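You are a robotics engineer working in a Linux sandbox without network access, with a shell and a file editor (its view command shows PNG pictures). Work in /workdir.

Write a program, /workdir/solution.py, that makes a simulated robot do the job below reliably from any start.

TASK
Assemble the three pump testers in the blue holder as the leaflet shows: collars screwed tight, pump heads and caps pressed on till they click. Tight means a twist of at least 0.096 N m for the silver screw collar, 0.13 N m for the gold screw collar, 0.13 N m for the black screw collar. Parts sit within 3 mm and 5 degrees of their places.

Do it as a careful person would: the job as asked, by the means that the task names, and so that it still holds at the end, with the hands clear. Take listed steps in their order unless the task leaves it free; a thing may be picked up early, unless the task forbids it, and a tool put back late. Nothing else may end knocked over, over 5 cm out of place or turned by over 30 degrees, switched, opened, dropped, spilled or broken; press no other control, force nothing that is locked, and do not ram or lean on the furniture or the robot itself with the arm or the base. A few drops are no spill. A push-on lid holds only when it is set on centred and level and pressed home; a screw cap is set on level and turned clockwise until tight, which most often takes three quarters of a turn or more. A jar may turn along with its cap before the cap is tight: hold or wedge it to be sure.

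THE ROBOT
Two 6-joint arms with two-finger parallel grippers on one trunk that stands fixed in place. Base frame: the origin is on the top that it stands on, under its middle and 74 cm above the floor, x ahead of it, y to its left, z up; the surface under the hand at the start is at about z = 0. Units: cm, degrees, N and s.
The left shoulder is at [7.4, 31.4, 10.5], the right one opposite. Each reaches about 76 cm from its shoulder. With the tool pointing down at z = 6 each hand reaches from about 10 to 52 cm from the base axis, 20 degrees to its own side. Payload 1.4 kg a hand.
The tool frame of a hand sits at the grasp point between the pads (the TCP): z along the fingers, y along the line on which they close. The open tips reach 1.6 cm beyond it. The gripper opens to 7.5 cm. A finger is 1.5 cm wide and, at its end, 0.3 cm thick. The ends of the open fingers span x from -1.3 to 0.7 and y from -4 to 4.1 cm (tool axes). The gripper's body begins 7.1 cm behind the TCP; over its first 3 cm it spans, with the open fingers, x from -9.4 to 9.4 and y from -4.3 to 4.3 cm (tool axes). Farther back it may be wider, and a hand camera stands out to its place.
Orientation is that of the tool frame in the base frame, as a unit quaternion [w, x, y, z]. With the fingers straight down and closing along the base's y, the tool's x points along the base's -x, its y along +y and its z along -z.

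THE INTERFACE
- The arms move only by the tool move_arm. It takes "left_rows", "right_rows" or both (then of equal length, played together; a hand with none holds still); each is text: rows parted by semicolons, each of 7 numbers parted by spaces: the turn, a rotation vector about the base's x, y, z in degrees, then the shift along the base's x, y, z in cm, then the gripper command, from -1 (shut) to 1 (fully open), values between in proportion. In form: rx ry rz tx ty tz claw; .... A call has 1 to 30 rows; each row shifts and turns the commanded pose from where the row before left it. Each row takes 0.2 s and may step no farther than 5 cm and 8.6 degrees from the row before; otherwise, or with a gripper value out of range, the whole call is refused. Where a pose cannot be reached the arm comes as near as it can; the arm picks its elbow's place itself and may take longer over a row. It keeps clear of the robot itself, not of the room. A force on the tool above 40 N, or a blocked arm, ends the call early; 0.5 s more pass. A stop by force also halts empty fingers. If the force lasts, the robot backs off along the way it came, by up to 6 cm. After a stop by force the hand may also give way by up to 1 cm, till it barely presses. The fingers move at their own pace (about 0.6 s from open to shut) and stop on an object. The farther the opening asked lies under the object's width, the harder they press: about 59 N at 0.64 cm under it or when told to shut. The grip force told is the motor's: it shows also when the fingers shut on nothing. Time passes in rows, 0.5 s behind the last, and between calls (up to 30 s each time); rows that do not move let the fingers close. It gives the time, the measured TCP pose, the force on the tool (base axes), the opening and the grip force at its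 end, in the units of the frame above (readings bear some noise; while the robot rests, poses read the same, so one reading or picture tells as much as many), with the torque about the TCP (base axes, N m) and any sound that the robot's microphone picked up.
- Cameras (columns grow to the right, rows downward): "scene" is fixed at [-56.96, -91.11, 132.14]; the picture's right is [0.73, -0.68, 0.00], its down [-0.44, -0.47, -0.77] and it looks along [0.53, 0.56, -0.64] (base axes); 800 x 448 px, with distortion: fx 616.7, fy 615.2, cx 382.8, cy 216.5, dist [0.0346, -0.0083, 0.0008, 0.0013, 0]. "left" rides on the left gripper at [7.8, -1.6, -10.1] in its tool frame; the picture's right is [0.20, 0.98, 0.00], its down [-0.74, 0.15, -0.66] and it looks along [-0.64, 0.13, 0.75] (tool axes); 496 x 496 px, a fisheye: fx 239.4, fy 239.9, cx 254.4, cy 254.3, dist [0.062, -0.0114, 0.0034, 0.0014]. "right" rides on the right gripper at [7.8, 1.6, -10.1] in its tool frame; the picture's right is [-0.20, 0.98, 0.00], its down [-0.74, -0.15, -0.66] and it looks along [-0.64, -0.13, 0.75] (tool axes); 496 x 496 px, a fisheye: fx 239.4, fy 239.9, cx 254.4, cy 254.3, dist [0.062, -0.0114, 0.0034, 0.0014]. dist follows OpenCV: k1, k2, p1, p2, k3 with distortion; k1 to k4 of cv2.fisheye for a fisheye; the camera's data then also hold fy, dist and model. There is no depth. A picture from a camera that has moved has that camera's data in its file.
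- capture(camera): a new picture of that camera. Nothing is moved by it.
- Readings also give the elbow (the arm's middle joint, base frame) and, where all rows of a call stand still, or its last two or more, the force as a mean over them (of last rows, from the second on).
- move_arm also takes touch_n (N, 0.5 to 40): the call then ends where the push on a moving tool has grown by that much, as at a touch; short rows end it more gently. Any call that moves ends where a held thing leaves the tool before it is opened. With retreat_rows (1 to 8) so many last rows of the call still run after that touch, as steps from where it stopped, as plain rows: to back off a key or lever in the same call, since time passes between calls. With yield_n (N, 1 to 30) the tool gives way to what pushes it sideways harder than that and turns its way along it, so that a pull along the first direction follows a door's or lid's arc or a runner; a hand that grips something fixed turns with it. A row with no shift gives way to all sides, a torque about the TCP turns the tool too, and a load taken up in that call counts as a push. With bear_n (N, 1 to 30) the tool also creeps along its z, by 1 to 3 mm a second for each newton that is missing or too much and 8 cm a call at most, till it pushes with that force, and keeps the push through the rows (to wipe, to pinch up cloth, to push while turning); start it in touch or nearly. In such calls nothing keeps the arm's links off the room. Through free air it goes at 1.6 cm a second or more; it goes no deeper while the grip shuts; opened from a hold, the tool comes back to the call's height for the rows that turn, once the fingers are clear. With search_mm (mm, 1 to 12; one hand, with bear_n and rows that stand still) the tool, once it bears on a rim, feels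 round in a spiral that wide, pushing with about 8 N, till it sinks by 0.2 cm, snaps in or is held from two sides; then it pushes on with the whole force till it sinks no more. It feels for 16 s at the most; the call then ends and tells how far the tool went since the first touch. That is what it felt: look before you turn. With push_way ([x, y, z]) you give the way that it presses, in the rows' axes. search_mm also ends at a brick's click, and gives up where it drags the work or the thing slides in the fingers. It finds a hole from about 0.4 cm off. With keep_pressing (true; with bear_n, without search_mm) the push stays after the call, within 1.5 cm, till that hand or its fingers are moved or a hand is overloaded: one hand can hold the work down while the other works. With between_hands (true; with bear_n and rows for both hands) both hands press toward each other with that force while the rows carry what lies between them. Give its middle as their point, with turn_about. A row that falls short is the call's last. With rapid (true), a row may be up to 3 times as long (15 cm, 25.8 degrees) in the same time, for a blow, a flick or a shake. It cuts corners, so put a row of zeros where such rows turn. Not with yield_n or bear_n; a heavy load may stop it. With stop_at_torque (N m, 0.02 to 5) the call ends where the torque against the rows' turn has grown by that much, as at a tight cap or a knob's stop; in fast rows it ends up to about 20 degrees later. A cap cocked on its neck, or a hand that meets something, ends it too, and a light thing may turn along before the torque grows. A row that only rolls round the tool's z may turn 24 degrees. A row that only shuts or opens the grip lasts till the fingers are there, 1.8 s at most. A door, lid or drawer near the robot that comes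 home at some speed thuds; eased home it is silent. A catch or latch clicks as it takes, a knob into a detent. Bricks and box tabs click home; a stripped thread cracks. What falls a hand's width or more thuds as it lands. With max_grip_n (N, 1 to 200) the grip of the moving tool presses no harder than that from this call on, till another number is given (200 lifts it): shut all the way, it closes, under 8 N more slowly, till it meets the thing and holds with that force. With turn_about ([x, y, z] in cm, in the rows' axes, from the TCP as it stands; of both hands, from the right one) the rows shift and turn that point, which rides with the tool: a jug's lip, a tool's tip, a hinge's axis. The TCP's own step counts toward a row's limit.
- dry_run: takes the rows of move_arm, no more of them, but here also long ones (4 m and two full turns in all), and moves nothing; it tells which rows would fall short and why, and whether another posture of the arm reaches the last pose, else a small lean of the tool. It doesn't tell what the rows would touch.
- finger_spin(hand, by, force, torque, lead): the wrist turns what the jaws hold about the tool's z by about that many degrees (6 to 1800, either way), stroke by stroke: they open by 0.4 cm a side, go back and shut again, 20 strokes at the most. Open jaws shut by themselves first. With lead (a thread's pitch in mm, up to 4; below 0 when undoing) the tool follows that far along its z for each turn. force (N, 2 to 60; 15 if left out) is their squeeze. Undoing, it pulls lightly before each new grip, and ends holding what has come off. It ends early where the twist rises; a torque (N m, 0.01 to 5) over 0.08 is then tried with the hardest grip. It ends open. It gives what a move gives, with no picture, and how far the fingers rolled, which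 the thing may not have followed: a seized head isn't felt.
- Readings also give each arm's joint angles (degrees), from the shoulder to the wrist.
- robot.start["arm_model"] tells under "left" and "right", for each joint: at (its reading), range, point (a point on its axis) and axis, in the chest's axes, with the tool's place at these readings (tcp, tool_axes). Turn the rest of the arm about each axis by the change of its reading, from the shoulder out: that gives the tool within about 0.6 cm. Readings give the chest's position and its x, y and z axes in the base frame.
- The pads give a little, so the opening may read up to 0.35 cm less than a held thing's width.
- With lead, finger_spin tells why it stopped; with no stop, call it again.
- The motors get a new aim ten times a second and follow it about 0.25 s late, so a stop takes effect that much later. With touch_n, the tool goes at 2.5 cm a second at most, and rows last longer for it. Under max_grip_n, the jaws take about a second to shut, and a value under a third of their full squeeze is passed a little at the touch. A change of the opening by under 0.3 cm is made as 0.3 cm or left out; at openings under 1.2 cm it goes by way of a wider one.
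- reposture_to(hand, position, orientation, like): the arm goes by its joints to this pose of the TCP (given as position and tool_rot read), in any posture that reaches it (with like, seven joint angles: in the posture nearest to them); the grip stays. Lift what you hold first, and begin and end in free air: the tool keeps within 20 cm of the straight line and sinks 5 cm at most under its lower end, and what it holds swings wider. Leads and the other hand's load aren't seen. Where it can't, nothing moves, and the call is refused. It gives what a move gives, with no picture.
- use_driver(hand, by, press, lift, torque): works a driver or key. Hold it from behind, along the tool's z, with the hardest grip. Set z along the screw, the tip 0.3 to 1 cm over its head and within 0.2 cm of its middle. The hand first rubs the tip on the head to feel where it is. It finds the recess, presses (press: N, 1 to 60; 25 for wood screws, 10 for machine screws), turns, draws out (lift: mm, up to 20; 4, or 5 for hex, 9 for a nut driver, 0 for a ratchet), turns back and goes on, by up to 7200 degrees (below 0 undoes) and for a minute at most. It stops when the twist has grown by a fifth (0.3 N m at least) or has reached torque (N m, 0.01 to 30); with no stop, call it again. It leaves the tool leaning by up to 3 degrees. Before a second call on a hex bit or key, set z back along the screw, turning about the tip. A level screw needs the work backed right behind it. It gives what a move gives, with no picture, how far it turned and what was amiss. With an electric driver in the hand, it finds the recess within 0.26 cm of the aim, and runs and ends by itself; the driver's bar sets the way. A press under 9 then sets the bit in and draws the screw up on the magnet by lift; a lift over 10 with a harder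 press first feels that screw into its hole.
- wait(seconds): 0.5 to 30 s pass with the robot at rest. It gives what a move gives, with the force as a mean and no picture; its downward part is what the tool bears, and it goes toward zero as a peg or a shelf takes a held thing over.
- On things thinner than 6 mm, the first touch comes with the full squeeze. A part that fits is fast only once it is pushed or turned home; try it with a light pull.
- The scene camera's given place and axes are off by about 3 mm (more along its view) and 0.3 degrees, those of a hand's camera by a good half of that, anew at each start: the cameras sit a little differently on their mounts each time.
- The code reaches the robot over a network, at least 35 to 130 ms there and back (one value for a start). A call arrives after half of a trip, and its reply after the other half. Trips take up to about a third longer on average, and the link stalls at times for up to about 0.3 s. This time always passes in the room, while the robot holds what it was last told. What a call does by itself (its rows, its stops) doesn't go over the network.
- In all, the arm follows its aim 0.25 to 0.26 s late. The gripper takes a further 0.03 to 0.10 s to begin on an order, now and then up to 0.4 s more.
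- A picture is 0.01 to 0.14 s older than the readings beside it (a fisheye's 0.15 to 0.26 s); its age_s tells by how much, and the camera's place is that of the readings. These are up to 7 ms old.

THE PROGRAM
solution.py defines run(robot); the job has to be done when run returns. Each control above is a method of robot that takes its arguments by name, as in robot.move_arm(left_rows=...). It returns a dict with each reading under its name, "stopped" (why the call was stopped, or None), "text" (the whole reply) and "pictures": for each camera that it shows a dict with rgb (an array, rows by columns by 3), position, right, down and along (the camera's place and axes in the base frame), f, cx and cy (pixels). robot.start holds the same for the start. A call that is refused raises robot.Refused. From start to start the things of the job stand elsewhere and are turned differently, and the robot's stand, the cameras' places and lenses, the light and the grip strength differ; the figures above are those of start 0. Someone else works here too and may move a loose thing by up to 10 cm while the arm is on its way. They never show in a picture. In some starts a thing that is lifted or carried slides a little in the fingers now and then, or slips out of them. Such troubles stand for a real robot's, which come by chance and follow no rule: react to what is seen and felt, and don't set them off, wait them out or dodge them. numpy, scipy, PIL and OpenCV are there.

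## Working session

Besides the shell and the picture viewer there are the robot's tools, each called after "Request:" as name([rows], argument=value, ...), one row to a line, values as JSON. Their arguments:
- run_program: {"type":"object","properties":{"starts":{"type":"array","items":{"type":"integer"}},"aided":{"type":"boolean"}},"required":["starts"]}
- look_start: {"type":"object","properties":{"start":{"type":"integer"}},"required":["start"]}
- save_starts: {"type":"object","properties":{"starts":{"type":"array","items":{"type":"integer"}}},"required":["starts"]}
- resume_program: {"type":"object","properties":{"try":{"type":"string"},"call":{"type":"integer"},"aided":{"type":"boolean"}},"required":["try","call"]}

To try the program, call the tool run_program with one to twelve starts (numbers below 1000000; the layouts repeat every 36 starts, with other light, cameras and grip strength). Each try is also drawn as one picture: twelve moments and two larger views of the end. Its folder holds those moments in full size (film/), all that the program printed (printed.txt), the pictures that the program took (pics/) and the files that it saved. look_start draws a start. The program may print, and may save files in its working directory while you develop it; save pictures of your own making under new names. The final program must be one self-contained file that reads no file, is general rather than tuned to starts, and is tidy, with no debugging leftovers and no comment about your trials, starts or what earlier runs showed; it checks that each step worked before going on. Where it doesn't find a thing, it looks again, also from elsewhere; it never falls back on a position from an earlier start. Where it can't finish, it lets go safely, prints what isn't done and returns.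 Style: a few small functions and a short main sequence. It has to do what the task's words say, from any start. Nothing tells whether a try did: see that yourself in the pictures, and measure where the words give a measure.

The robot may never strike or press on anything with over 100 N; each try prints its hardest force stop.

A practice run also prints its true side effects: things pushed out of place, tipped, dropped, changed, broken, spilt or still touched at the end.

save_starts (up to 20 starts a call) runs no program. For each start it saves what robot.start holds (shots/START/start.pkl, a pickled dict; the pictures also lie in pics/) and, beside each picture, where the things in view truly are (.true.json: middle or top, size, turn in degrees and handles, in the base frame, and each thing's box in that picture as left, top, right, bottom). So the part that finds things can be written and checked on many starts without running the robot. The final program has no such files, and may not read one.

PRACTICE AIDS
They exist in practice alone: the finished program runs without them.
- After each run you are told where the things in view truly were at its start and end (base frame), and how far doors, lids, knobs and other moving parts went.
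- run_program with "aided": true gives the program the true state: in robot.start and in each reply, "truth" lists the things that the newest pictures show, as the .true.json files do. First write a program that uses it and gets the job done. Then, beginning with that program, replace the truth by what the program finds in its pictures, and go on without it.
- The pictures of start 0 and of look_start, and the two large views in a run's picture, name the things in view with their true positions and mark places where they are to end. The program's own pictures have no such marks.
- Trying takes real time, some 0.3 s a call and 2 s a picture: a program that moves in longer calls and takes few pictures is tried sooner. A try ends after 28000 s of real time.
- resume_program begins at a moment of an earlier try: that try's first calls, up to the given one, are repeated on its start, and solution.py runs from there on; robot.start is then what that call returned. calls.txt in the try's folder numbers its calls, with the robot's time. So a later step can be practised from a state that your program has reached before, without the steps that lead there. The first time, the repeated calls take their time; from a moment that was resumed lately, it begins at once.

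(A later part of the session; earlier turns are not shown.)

```bash
cd /workdir && cat src/d_parts.py src/e_sight.py
```

```text
# ---------------------------------------------------------------- the parts

KINDS = ("bottle", "pump", "collar", "head", "cap")
NECK_HEIGHT, FLANGE = 1.5, 0.15


def circle(radius, z):
    """Points round a level circle, with its directions there."""
    R = turn(2, np.linspace(0, 2 * np.pi, int(8 * radius) + 8, endpoint=False))
    return np.stack([radius * R[..., 0] + z * UP, R[..., 1]], 1)


@dataclass(eq=False)
class Part:
    """A part with its pose: z runs up its axis from its seat, x points to its label or nozzle."""
    kind: str
    tester: Tester
    p: np.ndarray = None
    R: np.ndarray = None
    sureness: float = 0.0  # how sure it is which way the labels or the open end face
    last_seen: np.ndarray = None
    fell: bool = False
    engaged: bool = False  # it is on its thread or half pressed on, and must not be lifted
    turned: float = 0.0  # how far it has been screwed on
    done: bool = False

    def __str__(self):
        return f"{self.tester.bottle} {self.kind}"

    def sections(self):
        """Rows (radius, bottom, top) up the axis; a bottle's first is square."""
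        t = self.tester
        return {"bottle": [(t.width / 2, 0, t.height - NECK_HEIGHT), (t.neck / 2, t.height - NECK_HEIGHT, t.height)],
                "pump": [(0.15, 2.7 - t.pump_length, -2), (0.5, -2, 0), (t.neck / 2 - 0.05, 0, FLANGE),
                         (0.57, FLANGE, 1.5), (0.25, 1.5, 2.7)],
                "collar": [(t.collar / 2 + 0.15, 0, 0.5), (t.collar / 2, 0.5, 1.8)],
                "head": [(t.head / 2, 0, 1.6)],
                "cap": [(t.collar / 2 + 0.22, 0, 5)]}[self.kind]

    def rings(self):
        """Rows (radius, height) of the circles that show on it besides its sections' rims."""
        t, r = self.tester, self.sections()[0][0]
        return {"bottle": [(t.neck / 2 - 0.33, t.height)], "collar": [(0.66, 1.8)],
                "cap": [(r, 0.95), (r - 0.27, 5)]}.get(self.kind, [])

    @property
    def middle(self):
        return self.p + self.R[:, 2] * (self.sections()[0][1] + self.sections()[-1][2]) / 2

    @property
    def on_table(self):
        return self.middle[2] < (self.tester.height / 2 + 0.3 if self.kind == "bottle" else 3)

    def covers(self, points, margin):
        """Which points (in its own frame) lie within it, or less than a margin outside."""
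        inside = np.zeros(points.shape[:-1], bool)
        for k, (r, foot, top) in enumerate(self.sections()):
            out = np.abs(points[..., :2]).max(-1) if (self.kind, k) == ("bottle", 0) else norm(points[..., :2])
            inside |= (out < r + margin) & (points[..., 2] > foot - margin) & (points[..., 2] < top + margin)
        return inside

    def marks(self, eye):
        """Points on the edges that it shows to an eye, and the directions of these edges."""
        eye = (eye - self.p) @ self.R
        rows = [circle(r, z) for r, z in self.rings()]
        for k, (r, foot, top) in enumerate(self.sections()):
            heights = np.linspace(foot, top, int(2 * (top - foot)) + 3)[1:-1]
            if (self.kind, k) == ("bottle", 0):
                rows += [outline(rectangle(-r, r, -r, r, z), [6] * 4)[:, :2] for z in (foot, top)]
                sides = grid((0.05 - r, r - 0.05), (0.05 - r, r - 0.05))
            else:
                rows += [circle(r, foot), circle(r, top)]
                a = np.arctan2(eye[1], eye[0]) + vec(-1, 1) * np.arccos(min(r / norm(eye[:2]), 1))
                sides = r * np.c_[np.cos(a), np.sin(a)]
            rows.append([((*side, z), UP) for side in sides for z in heights])
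        points, ways = np.vstack(rows).transpose(1, 0, 2)
        rays = points + np.geomspace(0.1, 9, 14)[:, None, None] * unit(eye - points)
        shown = ~self.covers(rays, -0.02).any(0)
        return points[shown] @ self.R.T + self.p, ways[shown] @ self.R.T

    def patches(self, eye):
        """Its paints, each with points that show this paint to an eye."""
        t, r = self.tester, self.sections()[0][0]
        rings = {"bottle": [(t.bottle, 0.6 * r, 1), (t.bottle, 0.4 * r, t.height - 1.2)],
                 "pump": [(t.colour, 0.3, 0.8), ("silver", 0.3, -1)],
                 "collar": [(t.colour, 0.65 * r, 0.6), (t.colour, 0.8 * r, 1.6)],
                 "head": [(t.colour, 0.45 * r, 0.6), (t.colour, 0.45 * r, 1.4)],
                 "cap": [(t.colour, r, 0.45), ("silver", 0.6 * r, 2.7)]}[self.kind]
        for paint, radius, z in rings:
            ring = circle(radius, 0)[:, 0] @ self.R.T
            facing = ring[np.argsort(ring @ (self.p - eye))[:7]] if radius == r else ring
            yield paint, self.p + self.R[:, 2] * z + facing

    def stances(self, upset):
        """The ways in which it may rest on the table: as it was laid out, or after a fall."""
        lying = list(turn(2, np.arange(0, 360, 20) * DEG) @ turn(1, np.pi / 2))
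        standing = list(turn(2, np.arange(0, 90, 15) * DEG)) if self.kind == "bottle" else [np.eye(3)]
        if not upset:
            return lying if self.kind == "cap" else standing
        return lying + {"bottle": standing, "pump": []}.get(self.kind, standing + [turn(0, np.pi)])

    def resting(self, spot, R):
        """A copy that rests with its middle over a spot on the table."""
        sections = np.array(self.sections())
        foot, top = sections[0, 1], sections[-1, 2]
        height = (top - foot) / 2 if abs(R[2, 2]) > 0.5 else sections[:, 0].max()
        return Part(self.kind, self.tester, vec(*spot[:2], height) - R[:, 2] * (foot + top) / 2, R)

    def go(self, other):
        self.p, self.R = other.p, other.R

    def lost(self, why, fell=False):
        """Forgets its pose; gives the trouble to raise."""
        self.last_seen, self.fell, self.p = self.middle, fell, None
        self.sureness, self.engaged, self.turned, self.done = 0.0, False, 0.0, False
        return Trouble(f"the {self} {why}")

    def placed(self, p, R):
        """A copy, taken from one frame into another."""
        return Part(self.kind, self.tester, p + R @ self.p, R @ self.R)

    def moved(self, motion):
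        """A copy, shifted and turned about its middle."""
        R = exp(motion[3:])
        return Part(self.kind, self.tester, self.middle + motion[:3] + R @ (self.p - self.middle), R @ self.R)

    def solids(self):
        solids = [post(0, 0, r, top, foot) for r, foot, top in self.sections()]
        if self.kind == "bottle":
            solids[0] = Solid(solids[0].centre, solids[0].half + solids[0].radius * vec(1, 1, 0))
        return [solid.moved(self.p, self.R) for solid in solids]

    def balls(self):
        """Balls (x, y, z, radius) that cover it."""
        wide = 1.3 if self.kind == "bottle" else 1
        return np.array([(*self.p + self.R[:, 2] * z, r * wide) for r, foot, top in self.sections()
                         for z in np.linspace(foot + 0.6 * r, top - 0.3 * r, int((top - foot) / 1.2) + 1)])

    def grasps(self):
        """Rows (height, width, twist) of the places where fingers can hold it; the first serves for seating it."""
        t, wide = self.tester, 2 * self.sections()[0][0]
        return {"bottle": [(t.height - 3.2, wide, 0), (t.height - 0.8, t.neck, 0)], "pump": [(1.35, 1.14, 0)],
                "collar": [(1.55, t.collar, 0)], "head": [(1.1, wide, 0)],
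                "cap": [(3.6, wide, 0), (2, wide, 0), (2.5, 5, np.pi / 2)]}[self.kind]

    def seated(self, cell):
        """A copy at its place in the finished tester."""
        t = self.tester
        mouth = POCKET_FLOOR + t.height
        z = {"bottle": POCKET_FLOOR, "pump": mouth, "collar": mouth - 1.3, "head": mouth + 1.8, "cap": mouth - 0.9}[self.kind]
        p, R = cell.frame()
        return Part(self.kind, t, p + R @ vec(0, t.pocket_y, z), R)

    def gates(self):
        """Rows (height above its seat, free drop below, play) of the edges on which it may catch on its way down."""
        return {"bottle": [(HOLDER_TOP - POCKET_FLOOR, 1.6, 0.22)], "pump": [(self.tester.pump_length - 2.7, 2, 0.5), (2, 2, 0.25)],
                "collar": [(2.7, 1.1, 0.45), (1.4, 0.8, 0.26)], "head": [(0.8, 0.7, 0.26)],
                "cap": [(4.3, 1.2, 0.45), (1.4, 1.2, 0.26)]}[self.kind]

    def ledge(self):
        """How far aside of its seat it is sure to land on what stands there, and at what height above the seat."""
        return {"bottle": (0.7, HOLDER_TOP - POCKET_FLOOR), "collar": (self.tester.collar / 2 - 0.05, 3.93),
                "head": (0.6, 0.8), "cap": (self.tester.collar / 2 - 0.1, 4.3)}[self.kind]

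    @property
    def rise(self):
        """How far above this place it is clear of what holds it."""
        seated = {"bottle": 5, "pump": self.tester.pump_length - 1.2, "collar": 5.3, "head": 2.4, "cap": 5.8}[self.kind]
        return 4 if self.on_table and self.kind != "bottle" else seated

    def racked(self, cell):
        """A copy of a pump at its place in the rack."""
        p, R = cell.frame()
        return Part(self.kind, self.tester, p + R @ vec(RACK_X, self.tester.rack_y, RACK_TOP), R)


# ---------------------------------------------------------------- seeing the parts

# Shades (see below) of the bottles, of the metal and plastic parts and of the holder, less those of the wood.
PAINTS = {"serum": (-0.8, -1.05, -1.6), "foundation": (-0.2, 0.5, -0.15), "cleanser": (-0.3, -1.4, 0.8),
          "silver": (-0.15, -0.7, -0.17), "gold": (-0.45, 1.5, 0.63), "black": (-1.2, -0.75, -0.22),
          "wood": (-0.1, 0, 0), "blue": (-0.7, -2.9, -0.2)}
PAINT_SPREAD = vec(0.4, 0.4, 0.22)
MOTIONS = np.eye(6)


def shades(rgb):
    """Brightness, redness over blueness, and greenness, on a logarithmic scale."""
    return np.log(rgb + 8) @ np.float32([[1, 9, -7], [1, 0, 14], [1, -9, -7]]) / 3


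def edge_field(view):
    """How sharply an edge stands out at each pixel, as a vector at twice the edge's angle."""
    if view.field is None:
        image = cv2.GaussianBlur(shades(view.rgb) * np.float32([1, 0.4, 0.3]), (0, 0), 0.7)
        gx, gy = (cv2.Scharr(image, cv2.CV_32F, *order) / 32 for order in ((1, 0), (0, 1)))
        energy = cv2.GaussianBlur((gx * gx + gy * gy).sum(2), (0, 0), 2.5) + 0.025 ** 2
        view.field = np.dstack([(gy * gy - gx * gx).sum(2), -2 * (gx * gy).sum(2)]) / energy[..., None]
    return view.field


def wood_shade(view):
    if view.wood is None:
        seen = shades(view.rgb[10:300:5, ::5]).reshape(-1, 3)
        wooden = seen[(seen[:, 1] > 0.9) & (seen[:, 0] > 3.8)]
        view.wood = np.median(wooden, 0) if len(wooden) > 60 else vec(4.9, 1.3, 0.2)
    return view.wood


def edge_fit(part, view, motions, hiding=()):
    """How well the part's edges agree with a picture after each small motion (shift, turn)."""
    points, ways = part.marks(view.t)
    shown = visible(view, points, hiding)
    if shown.sum() < 8:
        return np.zeros(len(motions))
    points, ways = points[shown], ways[shown]
    way = unit(view.project(points + 0.01 * ways) - view.project(points))
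    doubled = np.c_[way[:, 0] ** 2 - way[:, 1] ** 2, 2 * way[:, 0] * way[:, 1]]
    moved = (points - part.middle) @ exp(motions[:, 3:]).transpose(0, 2, 1) + part.middle + motions[:, None, :3]
    fits = np.tanh(0.6 * (sample(edge_field(view), view.project(moved)) * doubled).sum(-1))
    return fits.sum(1) / max(len(points), len(shown) / 2)


def fit(part, view, ranges, steps, hiding=()):
    """The part moved, by up to the given motions either way, to where it fits a picture best; and how well."""
    ranges = np.array(ranges)
    for _ in range(3):
        motions = grid(*[np.linspace(-1, 1, n) for n in steps]) @ ranges
        scores = edge_fit(part, view, motions, hiding)
        part = part.moved(motions[scores.argmax()])
        ranges, steps = ranges * 1.5 / (np.array(steps)[:, None] - 1), [5] * len(steps)
    return part, scores.max()


def paint_shares(view, paint, points):
    """For each point, the chance that what shows there has the paint."""
    seen = shades(sample(view.rgb, view.project(points))) - wood_shade(view)
    likeness = 1 / (1 + norm((seen[:, None] - np.float32(list(PAINTS.values()))) / PAINT_SPREAD) ** 2) ** 2
    return likeness[:, list(PAINTS).index(paint)] / likeness.sum(1)


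def paint_fit(part, view):
    """How well a picture shows the part's own colours at its place, and wood beside it (0 to 1)."""
    own = np.prod([paint_shares(view, *patch).mean() ** 0.5 for patch in part.patches(view.t)])
    ring = circle(part.sections()[0][0] + 1.2, 0)[:, 0] + part.middle * vec(1, 1, 0)
    return own * (0.65 + 0.35 * paint_shares(view, "wood", ring[np.argsort(norm(ring - view.t))[:len(ring) // 2]]).mean())


def label_evidence(bottle, view, hiding):
    """How much a picture speaks for the labels, with their red strips, being on the bottle's x faces."""
    r, evidence = bottle.tester.width / 2, 0.0
    strips = grid(bottle.tester.height - 4.6 + vec(-0.4, 0, 0.4, 1.3), np.linspace(0.7 - r, r - 0.7, 7), [r])[:, ::-1]
    for k, R in enumerate(bottle.R @ turn(2, np.arange(4) * np.pi / 2)):
        points = strips @ R.T + bottle.p
        facing = unit(view.t - points[10]) @ R[:, 0]
        if facing > 0.2 and visible(view, points, hiding).mean() > 0.8:
            red, green, _ = np.log(sample(view.rgb, view.project(points)) + 8).T
            redness = np.median((red - green).reshape(4, 7), 1)
            evidence += (-1) ** k * facing * np.clip((redness[:3].max() - redness[3] - 0.2) / 0.15, -1, 2)
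    return evidence


def band_evidence(cap, view, hiding):
    """How much a picture speaks for the band round the cap's open end being where its pose has it."""
    ring = circle(cap.sections()[0][0], 0)[:, 0] @ cap.R.T
    facing = ring[np.argsort(ring @ (cap.p - view.t))[:7]]
    points = cap.p + facing + vec(0.55, 1.5, 3.5, 4.45)[:, None, None] * cap.R[:, 2]
    if visible(view, points.reshape(-1, 3), hiding).mean() < 0.9:
        return 0.0
    steps = np.minimum(norm(np.diff(shades(sample(view.rgb, view.project(points))), axis=0)), 0.8).mean(1)
    return 8 * (steps[0] - steps[2]) * norm(np.cross(unit(view.t - cap.middle), cap.R[:, 2])) ** 4


def orient(cell, part, views):
    """Settles which faces of a bottle bear the labels, or which end of a cap is open."""
    test = {"bottle": label_evidence, "cap": band_evidence}.get(part.kind)
    hiding, evidence = cell.furniture() + cell.part_solids([part]), min(part.sureness, 1.5)
    for view in best_views(views, part.middle, hiding, 8) if test else ():
        seen, score = fit(part, view, 0.6 * MOTIONS[:2], (9, 9), hiding)
        evidence += test(seen, view, hiding) * np.clip(3 * score, 0, 1) * 25 / norm(view.t - part.p)
    if evidence < 0:
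        part.go(part.moved(np.r_[0, 0, 0, part.R[:, 2] * np.pi / 2 if part.kind == "bottle" else part.R[:, 0] * np.pi]))
    part.sureness = abs(evidence)


def oddness(views, xs, ys):
    """A map of how unlike bare wood the table looks in all pictures that show it."""
    points = np.stack(np.broadcast_arrays(xs[:, None], ys, 0.9), -1)
    total, weight = np.zeros((2, len(xs), len(ys)))
    for view in views:
        seen = shades(sample(cv2.GaussianBlur(view.rgb, (0, 0), 0.8), view.project(points)))
        wooden = np.float32(norm((seen - wood_shade(view)) / vec(0.55, 0.6, 0.3)) < 1)[..., None]
        around = cv2.blur(seen * wooden, (31, 31)) / (cv2.blur(wooden, (31, 31))[..., None] + 1e-6)
        quality = sight(view.arm, view.R[None], view.t[None], points.reshape(-1, 3)).reshape(total.shape)
        total += quality * np.log(cv2.blur(np.minimum(norm(seen - around), 0.6), (3, 3)) + 0.02)
        weight += quality
    return np.float32(np.exp(total / (weight + 1e-9)) * (weight > 0.05))


def table_map(cell, views):
    xs, ys = np.arange(2, 56, 0.25), cell.holder[1] + np.arange(-58, 57, 0.25)
    return oddness(views, xs, ys), grid(xs, ys, [0.3]).reshape(len(xs), len(ys), 3)


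def find_leaflet(cell):
    """Fits the leaflet's foot to where the bare wood ends."""
    odd, points = table_map(cell, cell.views)
    poses = grid(np.arange(2, 20, 0.4), np.arange(-30, -17, 0.5), np.arange(-10, 10, 1) * DEG) + cell.holder
    width = np.arange(-20.8, 21, 1.3)

    def level(xs, ys):
        at = grid(xs, ys, [0]) @ turn(2, -poses[:, 2]) + poses[:, None] * vec(1, 1, 0)
        return np.minimum(sample(odd, 4 * (at - points[0, 0])[..., 1::-1]), 0.3).mean(1)

    cell.leaflet = poses[np.argmax(2 * level((-0.7, 1), width) - level([-2.3], width) - 0.15 * level((0, 2), (-22.5, 22.5)))]


def odd_spots(cell, views, known):
    """Places on the table where something lies that is none of the known solids."""
    odd, points = table_map(cell, views)
    taken = np.min([solid.distance(points) for solid in known], 0) < 0.9
    odd[taken] = 0.05
    blobs = cv2.GaussianBlur(odd, (0, 0), 2) + cv2.GaussianBlur(odd, (0, 0), 5) - 1.5 * cv2.GaussianBlur(odd, (0, 0), 11)
    peaks = (blobs == maximum_filter(blobs, 15)) & (blobs > 0.1) & ~taken
    return points[peaks][np.argsort(-blobs[peaks])][:45]


def painted_spots(cell, part, views, known):
    """The places on the table at which the pictures agree best on the part's paint."""
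    xs, ys = np.arange(2, 56, 0.5), cell.holder[1] + np.arange(-58, 57, 0.5)
    paint, height = (part.tester.bottle, 2.5) if part.kind == "bottle" else (part.tester.colour, 0.9)
    points = grid(xs, ys, [height])
    total, weight = np.zeros((2, len(points)))
    for view in views:
        quality = sight(view.arm, view.R[None], view.t[None], points)[0]
        total += quality * paint_shares(view, paint, points)
        weight += quality
    free = np.min([solid.distance(points) for solid in known], 0) > 0.7
    share = cv2.GaussianBlur((free * total / (weight + 0.3)).reshape(len(xs), -1), (0, 0), height)
    peaks = np.flatnonzero((share == maximum_filter(share, 7)) & (share > 0.15))
    return points[peaks[np.argsort(-share.flat[peaks])[:4]]]


def best_views(views, point, hiding, count=5):
    worth = [sight(view.arm, view.R[None], view.t[None], point[None])[0, 0] / norm(view.t - point) for view in views]
    ranked = (views[i] for i in np.argsort(worth)[::-1] if worth[i] > 0)
    return list(islice((view for view in ranked if not behind(hiding, view.t, point[None])[0]), count))


def weigh(part, views, reach):
    """The part shifted to where it fits several pictures best, each with some slack; and how well."""
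    offsets = np.arange(-reach, reach + 0.01, 0.25)
    motions = grid(offsets, offsets) @ MOTIONS[:2]
    slack = 0.25 * norm(motions[:, None] - motions) ** 2
    fits = np.array([edge_fit(part, view, motions) - slack for view in views])
    weights = [1 / norm(view.t - part.p) for view in views]
    scores = np.average(fits.max(2), 0, weights)
    best = scores.argmax()
    paints = [paint_fit(part.moved(motions[i]), view) for i, view in zip(fits[:, best].argmax(1), views)]
    return part.moved(motions[best]), (scores[best] + 0.45 * np.average(paints, 0, weights)) * (1 - 0.3 / len(views))


def recognise(part, spot, views, stances):
    """The best pose for a part near a spot on the table, and its score."""
    guesses = [part.resting(spot, R) for R in stances]
    if np.mean([paint_shares(view, *list(guesses[0].patches(view.t))[1]) for view in views]) < 0.12:
        return None, 0.0
    best = max((weigh(guess, views[:3], 1.5) for guess in guesses), key=lambda found: found[1])[0]
    turns = (-10, -5, 0, 5, 10) if part.kind == "bottle" or abs(best.R[2, 2]) < 0.5 else (0,)
    return max((weigh(best.moved(MOTIONS[5] * a * DEG), views, 1) for a in turns), key=lambda found: found[1])


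def find_parts(cell, parts, views, upset=False):
    """Gives poses to those parts that the pictures show on the table."""
    known, found, places = cell.furniture() + cell.part_solids(parts), [], []
    hints = [(spot, parts) for spot in odd_spots(cell, views, known)]
    hints += [(spot, [part]) for part in parts for spot in painted_spots(cell, part, views, known)]
    for spot, likely in hints:
        near = best_views(views, vec(*spot[:2], 1.3), known)
        found += [(*recognise(part, spot, near, part.stances(upset)), part) for part in likely if near]
    found = [(guess, score, part) for guess, score, part in found
             if score > 0.25 and min(solid.distance(guess.middle * vec(1, 1, 0.1)) for solid in known) > 0.6]
    for guess, score, part in sorted(found, key=lambda entry: -entry[1]):
        place = next((place for place in places if norm(guess.middle - next(iter(place.values()))[0].middle) < 3), None)
        if place is None:
            places.append(place := {})
        place.setdefault(part, (guess, score))
    scores = np.array([[place.get(part, (None, 0))[1] for place in places] for part in parts])
    for i, j in zip(*linear_sum_assignment(scores, maximize=True)):
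        if scores[i, j] > 0.36:
            parts[i].go(places[j][parts[i]][0])
            orient(cell, parts[i], views)
```

```bash
cd /workdir && cat src/f_plan.py src/h_main.py
```

```text
# ---------------------------------------------------------------- planning grasps

SPINS = np.arange(0, 360, 7.5) * DEG
PITCHES = np.arange(-125, 126, 5) * DEG
BEST_PITCH = {"bottle": 15, "pump": 30, "collar": 15, "head": 15, "cap": 55}
PRESSED = ("head", "cap")
PLAY = 1.2  # how much wider than a part the fingers open


@dataclass
class Move:
    """One carry: the arm, its hold on the part where it lies, and the part's next place."""
    arm: Arm
    grasp: tuple
    pitch: float
    spin: float
    goal: Part
    score: float


def tool_pose(part, grasp, spin, pitch):
    """The tool's pose when it holds a part."""
    R = part.R @ attitude(spin, pitch) @ turn(2, grasp[2])
    return part.p + part.R[:, 2] * grasp[0] - R @ GRIP, R


def hold_room(cell, arm, part, p, R, width, rise, more=()):
    """How safe tool poses on a part are (0 to 1), from its place up to a height above it."""
    rises = 0, rise / 2, rise
    stack = [other for other in cell.parts if other.tester is part.tester and (
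        other.kind == part.kind or other.p is not None and norm((other.p - part.p)[:2]) < 1)]
    hand, solids = hand_balls(arm.side, width + PLAY), cell.solids(arm, stack) + list(more)
    hand = hand[hand[:, 3] > 0.46] if part.kind == "pump" else hand
    slack = np.min([arm.slack(inverse(arm.shoulder, p + UP * z, R)) for z in (-0.5, *rises)], 0)
    score = np.minimum(0.3 + slack / (9 * DEG), 1) * (slack > 0)
    for z in rises:
        left = score > 0
        score[left] = np.minimum(score[left], (arm.room(p[left] + UP * z, R[left], hand, solids) + 0.25) / 1.65)
    if part.kind in PRESSED and not part.on_table and (left := score > 0).any():
        strength = np.minimum(arm.strength(inverse(arm.shoulder, p[left], R[left]), hand) / 36, 1)
        score[left] *= 0.05 + 0.95 * strength ** 3 if part.engaged else 0.7 + 0.3 * strength
    return np.maximum(score, 0)


def novelty(cell, arm, part, p, R):
    """A factor that counts against tool poses like those in which the part has given trouble."""
    factor = np.ones(len(p))
    for name, other, p0, R0 in cell.tried:
        if name == str(part) and other is arm:
            factor *= 1 - 0.4 * np.exp(-(norm(log(R @ R0.T)) / (20 * DEG)) ** 2) * (norm(p - p0) < 3)
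    return factor


def hold_scores(cell, part, more=()):
    """How good each hold (arm, grasp, spin, pitch) on a part is, for taking it from its place or setting it there."""
    spin, pitch = grid(SPINS, PITCHES).T
    best = (15 if part.engaged else BEST_PITCH[part.kind]) * DEG
    scores = np.zeros((2, len(part.grasps()), len(spin)))
    for (a, arm), (g, grasp) in product(enumerate(cell.arms), enumerate(part.grasps())):
        p, R = tool_pose(part, grasp, spin, pitch)
        fits = (np.abs(R[:, 2, 1]) < 0.3) & (R[:, 2, 2] < 0.05) & (part.on_table or g == 0)
        fits &= np.cos(4 * spin) > 0.999 if (part.kind, g) == ("bottle", 0) else True
        fits &= np.abs(np.sin(pitch)) > 0.999 if grasp[2] else True
        fits &= np.abs(pitch - 20 * DEG) < 16 * DEG if part.kind == "collar" and not part.on_table else True
        if part.on_table:
            liking = (0.7 - 0.3 * R[:, 2, 2]) * (1 - np.abs(R[:, 2, 1])) * (1 - 0.15 * g)
        else:
            liking = np.maximum(1 - 0.7 * np.abs(pitch - best), 0.6 - 0.4 * np.abs(pitch + best))
        if fits.any():
            room = hold_room(cell, arm, part, p[fits], R[fits], grasp[1], part.rise, more)
            scores[a, g, fits] = room * np.maximum(liking[fits], 0) * novelty(cell, arm, part, p[fits], R[fits])
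    return scores.reshape(2, -1, len(SPINS), len(PITCHES))


def best_move(cell, here, there, goal):
    """The move with the best hold that suits two places. A standing round part may arrive spun any way."""
    apart = np.subtract.outer(SPINS, SPINS)[..., None]
    alike = np.cos(2 * apart) > 0.999 if goal.kind == "bottle" else np.ones(apart.shape)
    here, there = here[:, :, :, None], there[:, :, None]
    both = (0.8 * np.minimum(here, there) + 0.2 * here * there) * alike
    arm, grasp, spin, _, pitch = np.unravel_index(both.argmax(), both.shape)
    return Move(cell.arms[arm], goal.grasps()[grasp], PITCHES[pitch], SPINS[spin], goal, both.max())


def free_spots(cell, part, count=45):
    """Copies of a part that rest on the bare table, well away from all else."""
    spots = RANDOM.uniform((16, cell.holder[1] - 45, 1), (40, cell.holder[1] + 45, 1), (60 * count, 3))
    room = np.min([solid.distance(spots) for solid in cell.furniture() + cell.part_solids([part])], 0)
    nearest = max([np.eye(3), turn(1, np.pi / 2), turn(1, np.pi)], key=lambda R: -abs(R[2, 2] - part.R[2, 2]))
    stances = [nearest, nearest, np.eye(3)] + [turn(1, np.pi / 2)] * int(part.R[2, 2] < -0.5)
    spots = spots[np.argsort(-np.minimum(room, 7.5), kind="stable")][:count]
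    return [part.resting(spot, turn(2, RANDOM.uniform(0, 2 * np.pi)) @ stances[k % len(stances)])
            for k, spot in enumerate(spots)]


def direct_move(cell, part):
    seat, here = part.seated(cell), hold_scores(cell, part)
    return best_move(cell, here, here if part.engaged else hold_scores(cell, seat), seat)


def relay_move(cell, part, more=()):
    """The best move to a spot on the table from which the part is easier to seat."""
    seat, moves = part.seated(cell), []
    here, there = hold_scores(cell, part), hold_scores(cell, seat)
    for spot in free_spots(cell, part):
        at = hold_scores(cell, spot, more)
        moves.append(best_move(cell, here, at, spot))
        onward = best_move(cell, at, there, seat).score + 0.05 * at.max()
        moves[-1].score = 0.5 * min(moves[-1].score, onward) + 0.1 * moves[-1].score * onward
    return max(moves, key=lambda move: move.score)


def choose(cell, parts):
    """Of the parts of one step, the one that is best taken next, and its move."""
    options = [(part, direct_move(cell, part)) for part in parts]
    if max(move.score for _, move in options) < 0.42:
        options += [(part, relay_move(cell, part)) for part in parts if part.kind != "pump" and not part.engaged]
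    part, move = max(options, key=lambda option: option[1].score)
    if move.score <= 0:
        raise Trouble(f"no way to take hold of the {part}")
    return part, move


def hemmed_in(cell):
    """A small part that is better moved out of its corner before the testers stand in the way, and that move."""
    testers = [solid for part in cell.parts for solid in part.seated(cell).solids()]
    for part in cell.parts:
        if part.kind != "bottle" and part.p is not None and part.on_table:
            later = hold_scores(cell, part, testers).max()
            if later < 0.4 and hold_scores(cell, part).max() > later + 0.12:
                return part, relay_move(cell, part, testers)
    return None


def placing(cell, arm, goal):
    """The best way for the arm to bring the part that it holds to a goal: its score, and the goal spun to suit."""
    spun = goal.R @ turn(2, (0, np.pi) if goal.kind == "bottle" else SPINS)
    R = spun @ arm.held.R.T
    p = goal.p - R @ arm.held.p
    way = np.nan_to_num(norm(inverse(arm.shoulder, p, R) - arm.joints()))
    scores = hold_room(cell, arm, goal, p, R, arm.width, goal.rise) * (1 - 0.04 * way) * (1 - np.abs(R[:, 2, 1]))
    scores *= novelty(cell, arm, goal, p, R)
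    return scores.max(), Part(goal.kind, goal.tester, goal.p, spun[scores.argmax()])


# ---------------------------------------------------------------- the job

def explore(cell):
    """Calibrates both arms on the holder, then finds the leaflet and the parts."""
    find_holder(cell)
    for arm in cell.arms:
        calibrate_arm(cell, arm)
        survey(cell, arm, table_points(cell, arm), cell.views)
    for view in cell.views:
        edges = fit_holder(cell, view, np.repeat([0.5 * DEG, 0.3], 3))[1]
        view.edges = edges if len(edges) > 100 else []
    calibrate(cell, matching_rays(cell.views))
    find_leaflet(cell)
    for part in cell.parts:
        if part.kind == "pump":
            part.go(part.racked(cell))
    find_parts(cell, [part for part in cell.parts if part.p is None], cell.views)
    cell.unknown_height = 0


def fell_home(cell, part):
    """Whether a part that slipped out over its seat, or over the rack, has dropped in there."""
    seat, was = part.seated(cell), part.last_seen
    for home in [seat] + [part.racked(cell)] * (part.kind == "pump"):
        if part.fell and norm((was - home.p)[:2]) < 2 and was[2] > home.middle[2]:
            part.go(home)
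            if shows(cell, part, tries=2):
                part.engaged = home is seat
                return True
            part.p = None
    return False


def search(cell, part):
    """Looks for a lost part, first round where it was and then all over the table."""
    cell.unknown_height = part.tester.height + 0.4 if part.kind == "bottle" else 4
    views = []
    for radius in (13, 25, 200):
        for arm in sorted(cell.arms, key=lambda arm: norm(arm.shoulder - part.last_seen) if part.last_seen is not None else 0):
            points = table_points(cell, arm)
            if part.last_seen is not None:
                points = points[norm((points - part.last_seen)[:, :2]) < radius]
            if len(points) > 8:
                survey(cell, arm, points, views)
        find_parts(cell, [part], views, part.fell or radius > 13)
        if part.p is not None:
            height, cell.unknown_height = cell.unknown_height, 0
            if hold_scores(cell, part).max() > 0:
                return
            part.p, cell.unknown_height = None, height
    raise Hopeless(f"the {part} is not to be found")


def back_off(cell):
    """After a trouble: lifts the working hand clear, and puts down what it holds."""
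    for arm in cell.arms:
        if arm.is_parked:
            continue
        if not arm.part and arm.opening == 0:
            release(arm, 4.5)
        else:
            arm.lift(arm.part.seated(cell).rise + 0.5 if arm.part else 4.5)
        if part := arm.part:
            has_slid(cell, arm)
            spots = [part.racked(cell)] if part.kind == "pump" else free_spots(cell, part)
            set_down(cell, arm, max(spots, key=lambda spot: placing(cell, arm, spot)[0]))


def next_move(cell, parts):
    """Makes one carry toward getting the parts of a step seated."""
    for part in cell.parts:
        if part.p is None and not fell_home(cell, part):
            search(cell, part)
    early = hemmed_in(cell) if not any(part.done for part in cell.parts) else None
    part, move = early or choose(cell, parts)
    pick(cell, part, move)
    if move.goal.on_table:
        set_down(cell, move.arm, move.goal)
    else:
        seat(cell, move.arm, part)


def assemble(cell):
    """Works through the leaflet's steps, and tries again where something goes wrong."""
    troubled = False
    for _ in range(45):
        if not (left := [part for part in cell.parts if not part.done]):
            return
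        try:
            if troubled:
                back_off(cell)
            troubled = False
            next_move(cell, [part for part in left if part.kind == left[0].kind])
        except Trouble as trouble:
            print(f"Trying again: {trouble}.")
            troubled = True
    raise Hopeless("too many tries")


def wind_up(cell):
    """Puts down what is still held, and parks both arms."""
    for _ in range(3):
        try:
            back_off(cell)
            for arm in cell.arms:
                cell.park(arm)
            return
        except Trouble as trouble:
            print(f"While clearing the hands: {trouble}.")


def run(robot):
    cell = Cell(robot)
    cell.parts = [Part(kind, tester) for kind in KINDS for tester in TESTERS]
    try:
        explore(cell)
        assemble(cell)
    except (Trouble, Hopeless) as trouble:
        print(f"Stopping: {trouble}.")
    wind_up(cell)
    left = [str(part) for part in cell.parts if not part.done]
    print("Not done: " + ", ".join(left) if left else "All three testers are assembled.")
```

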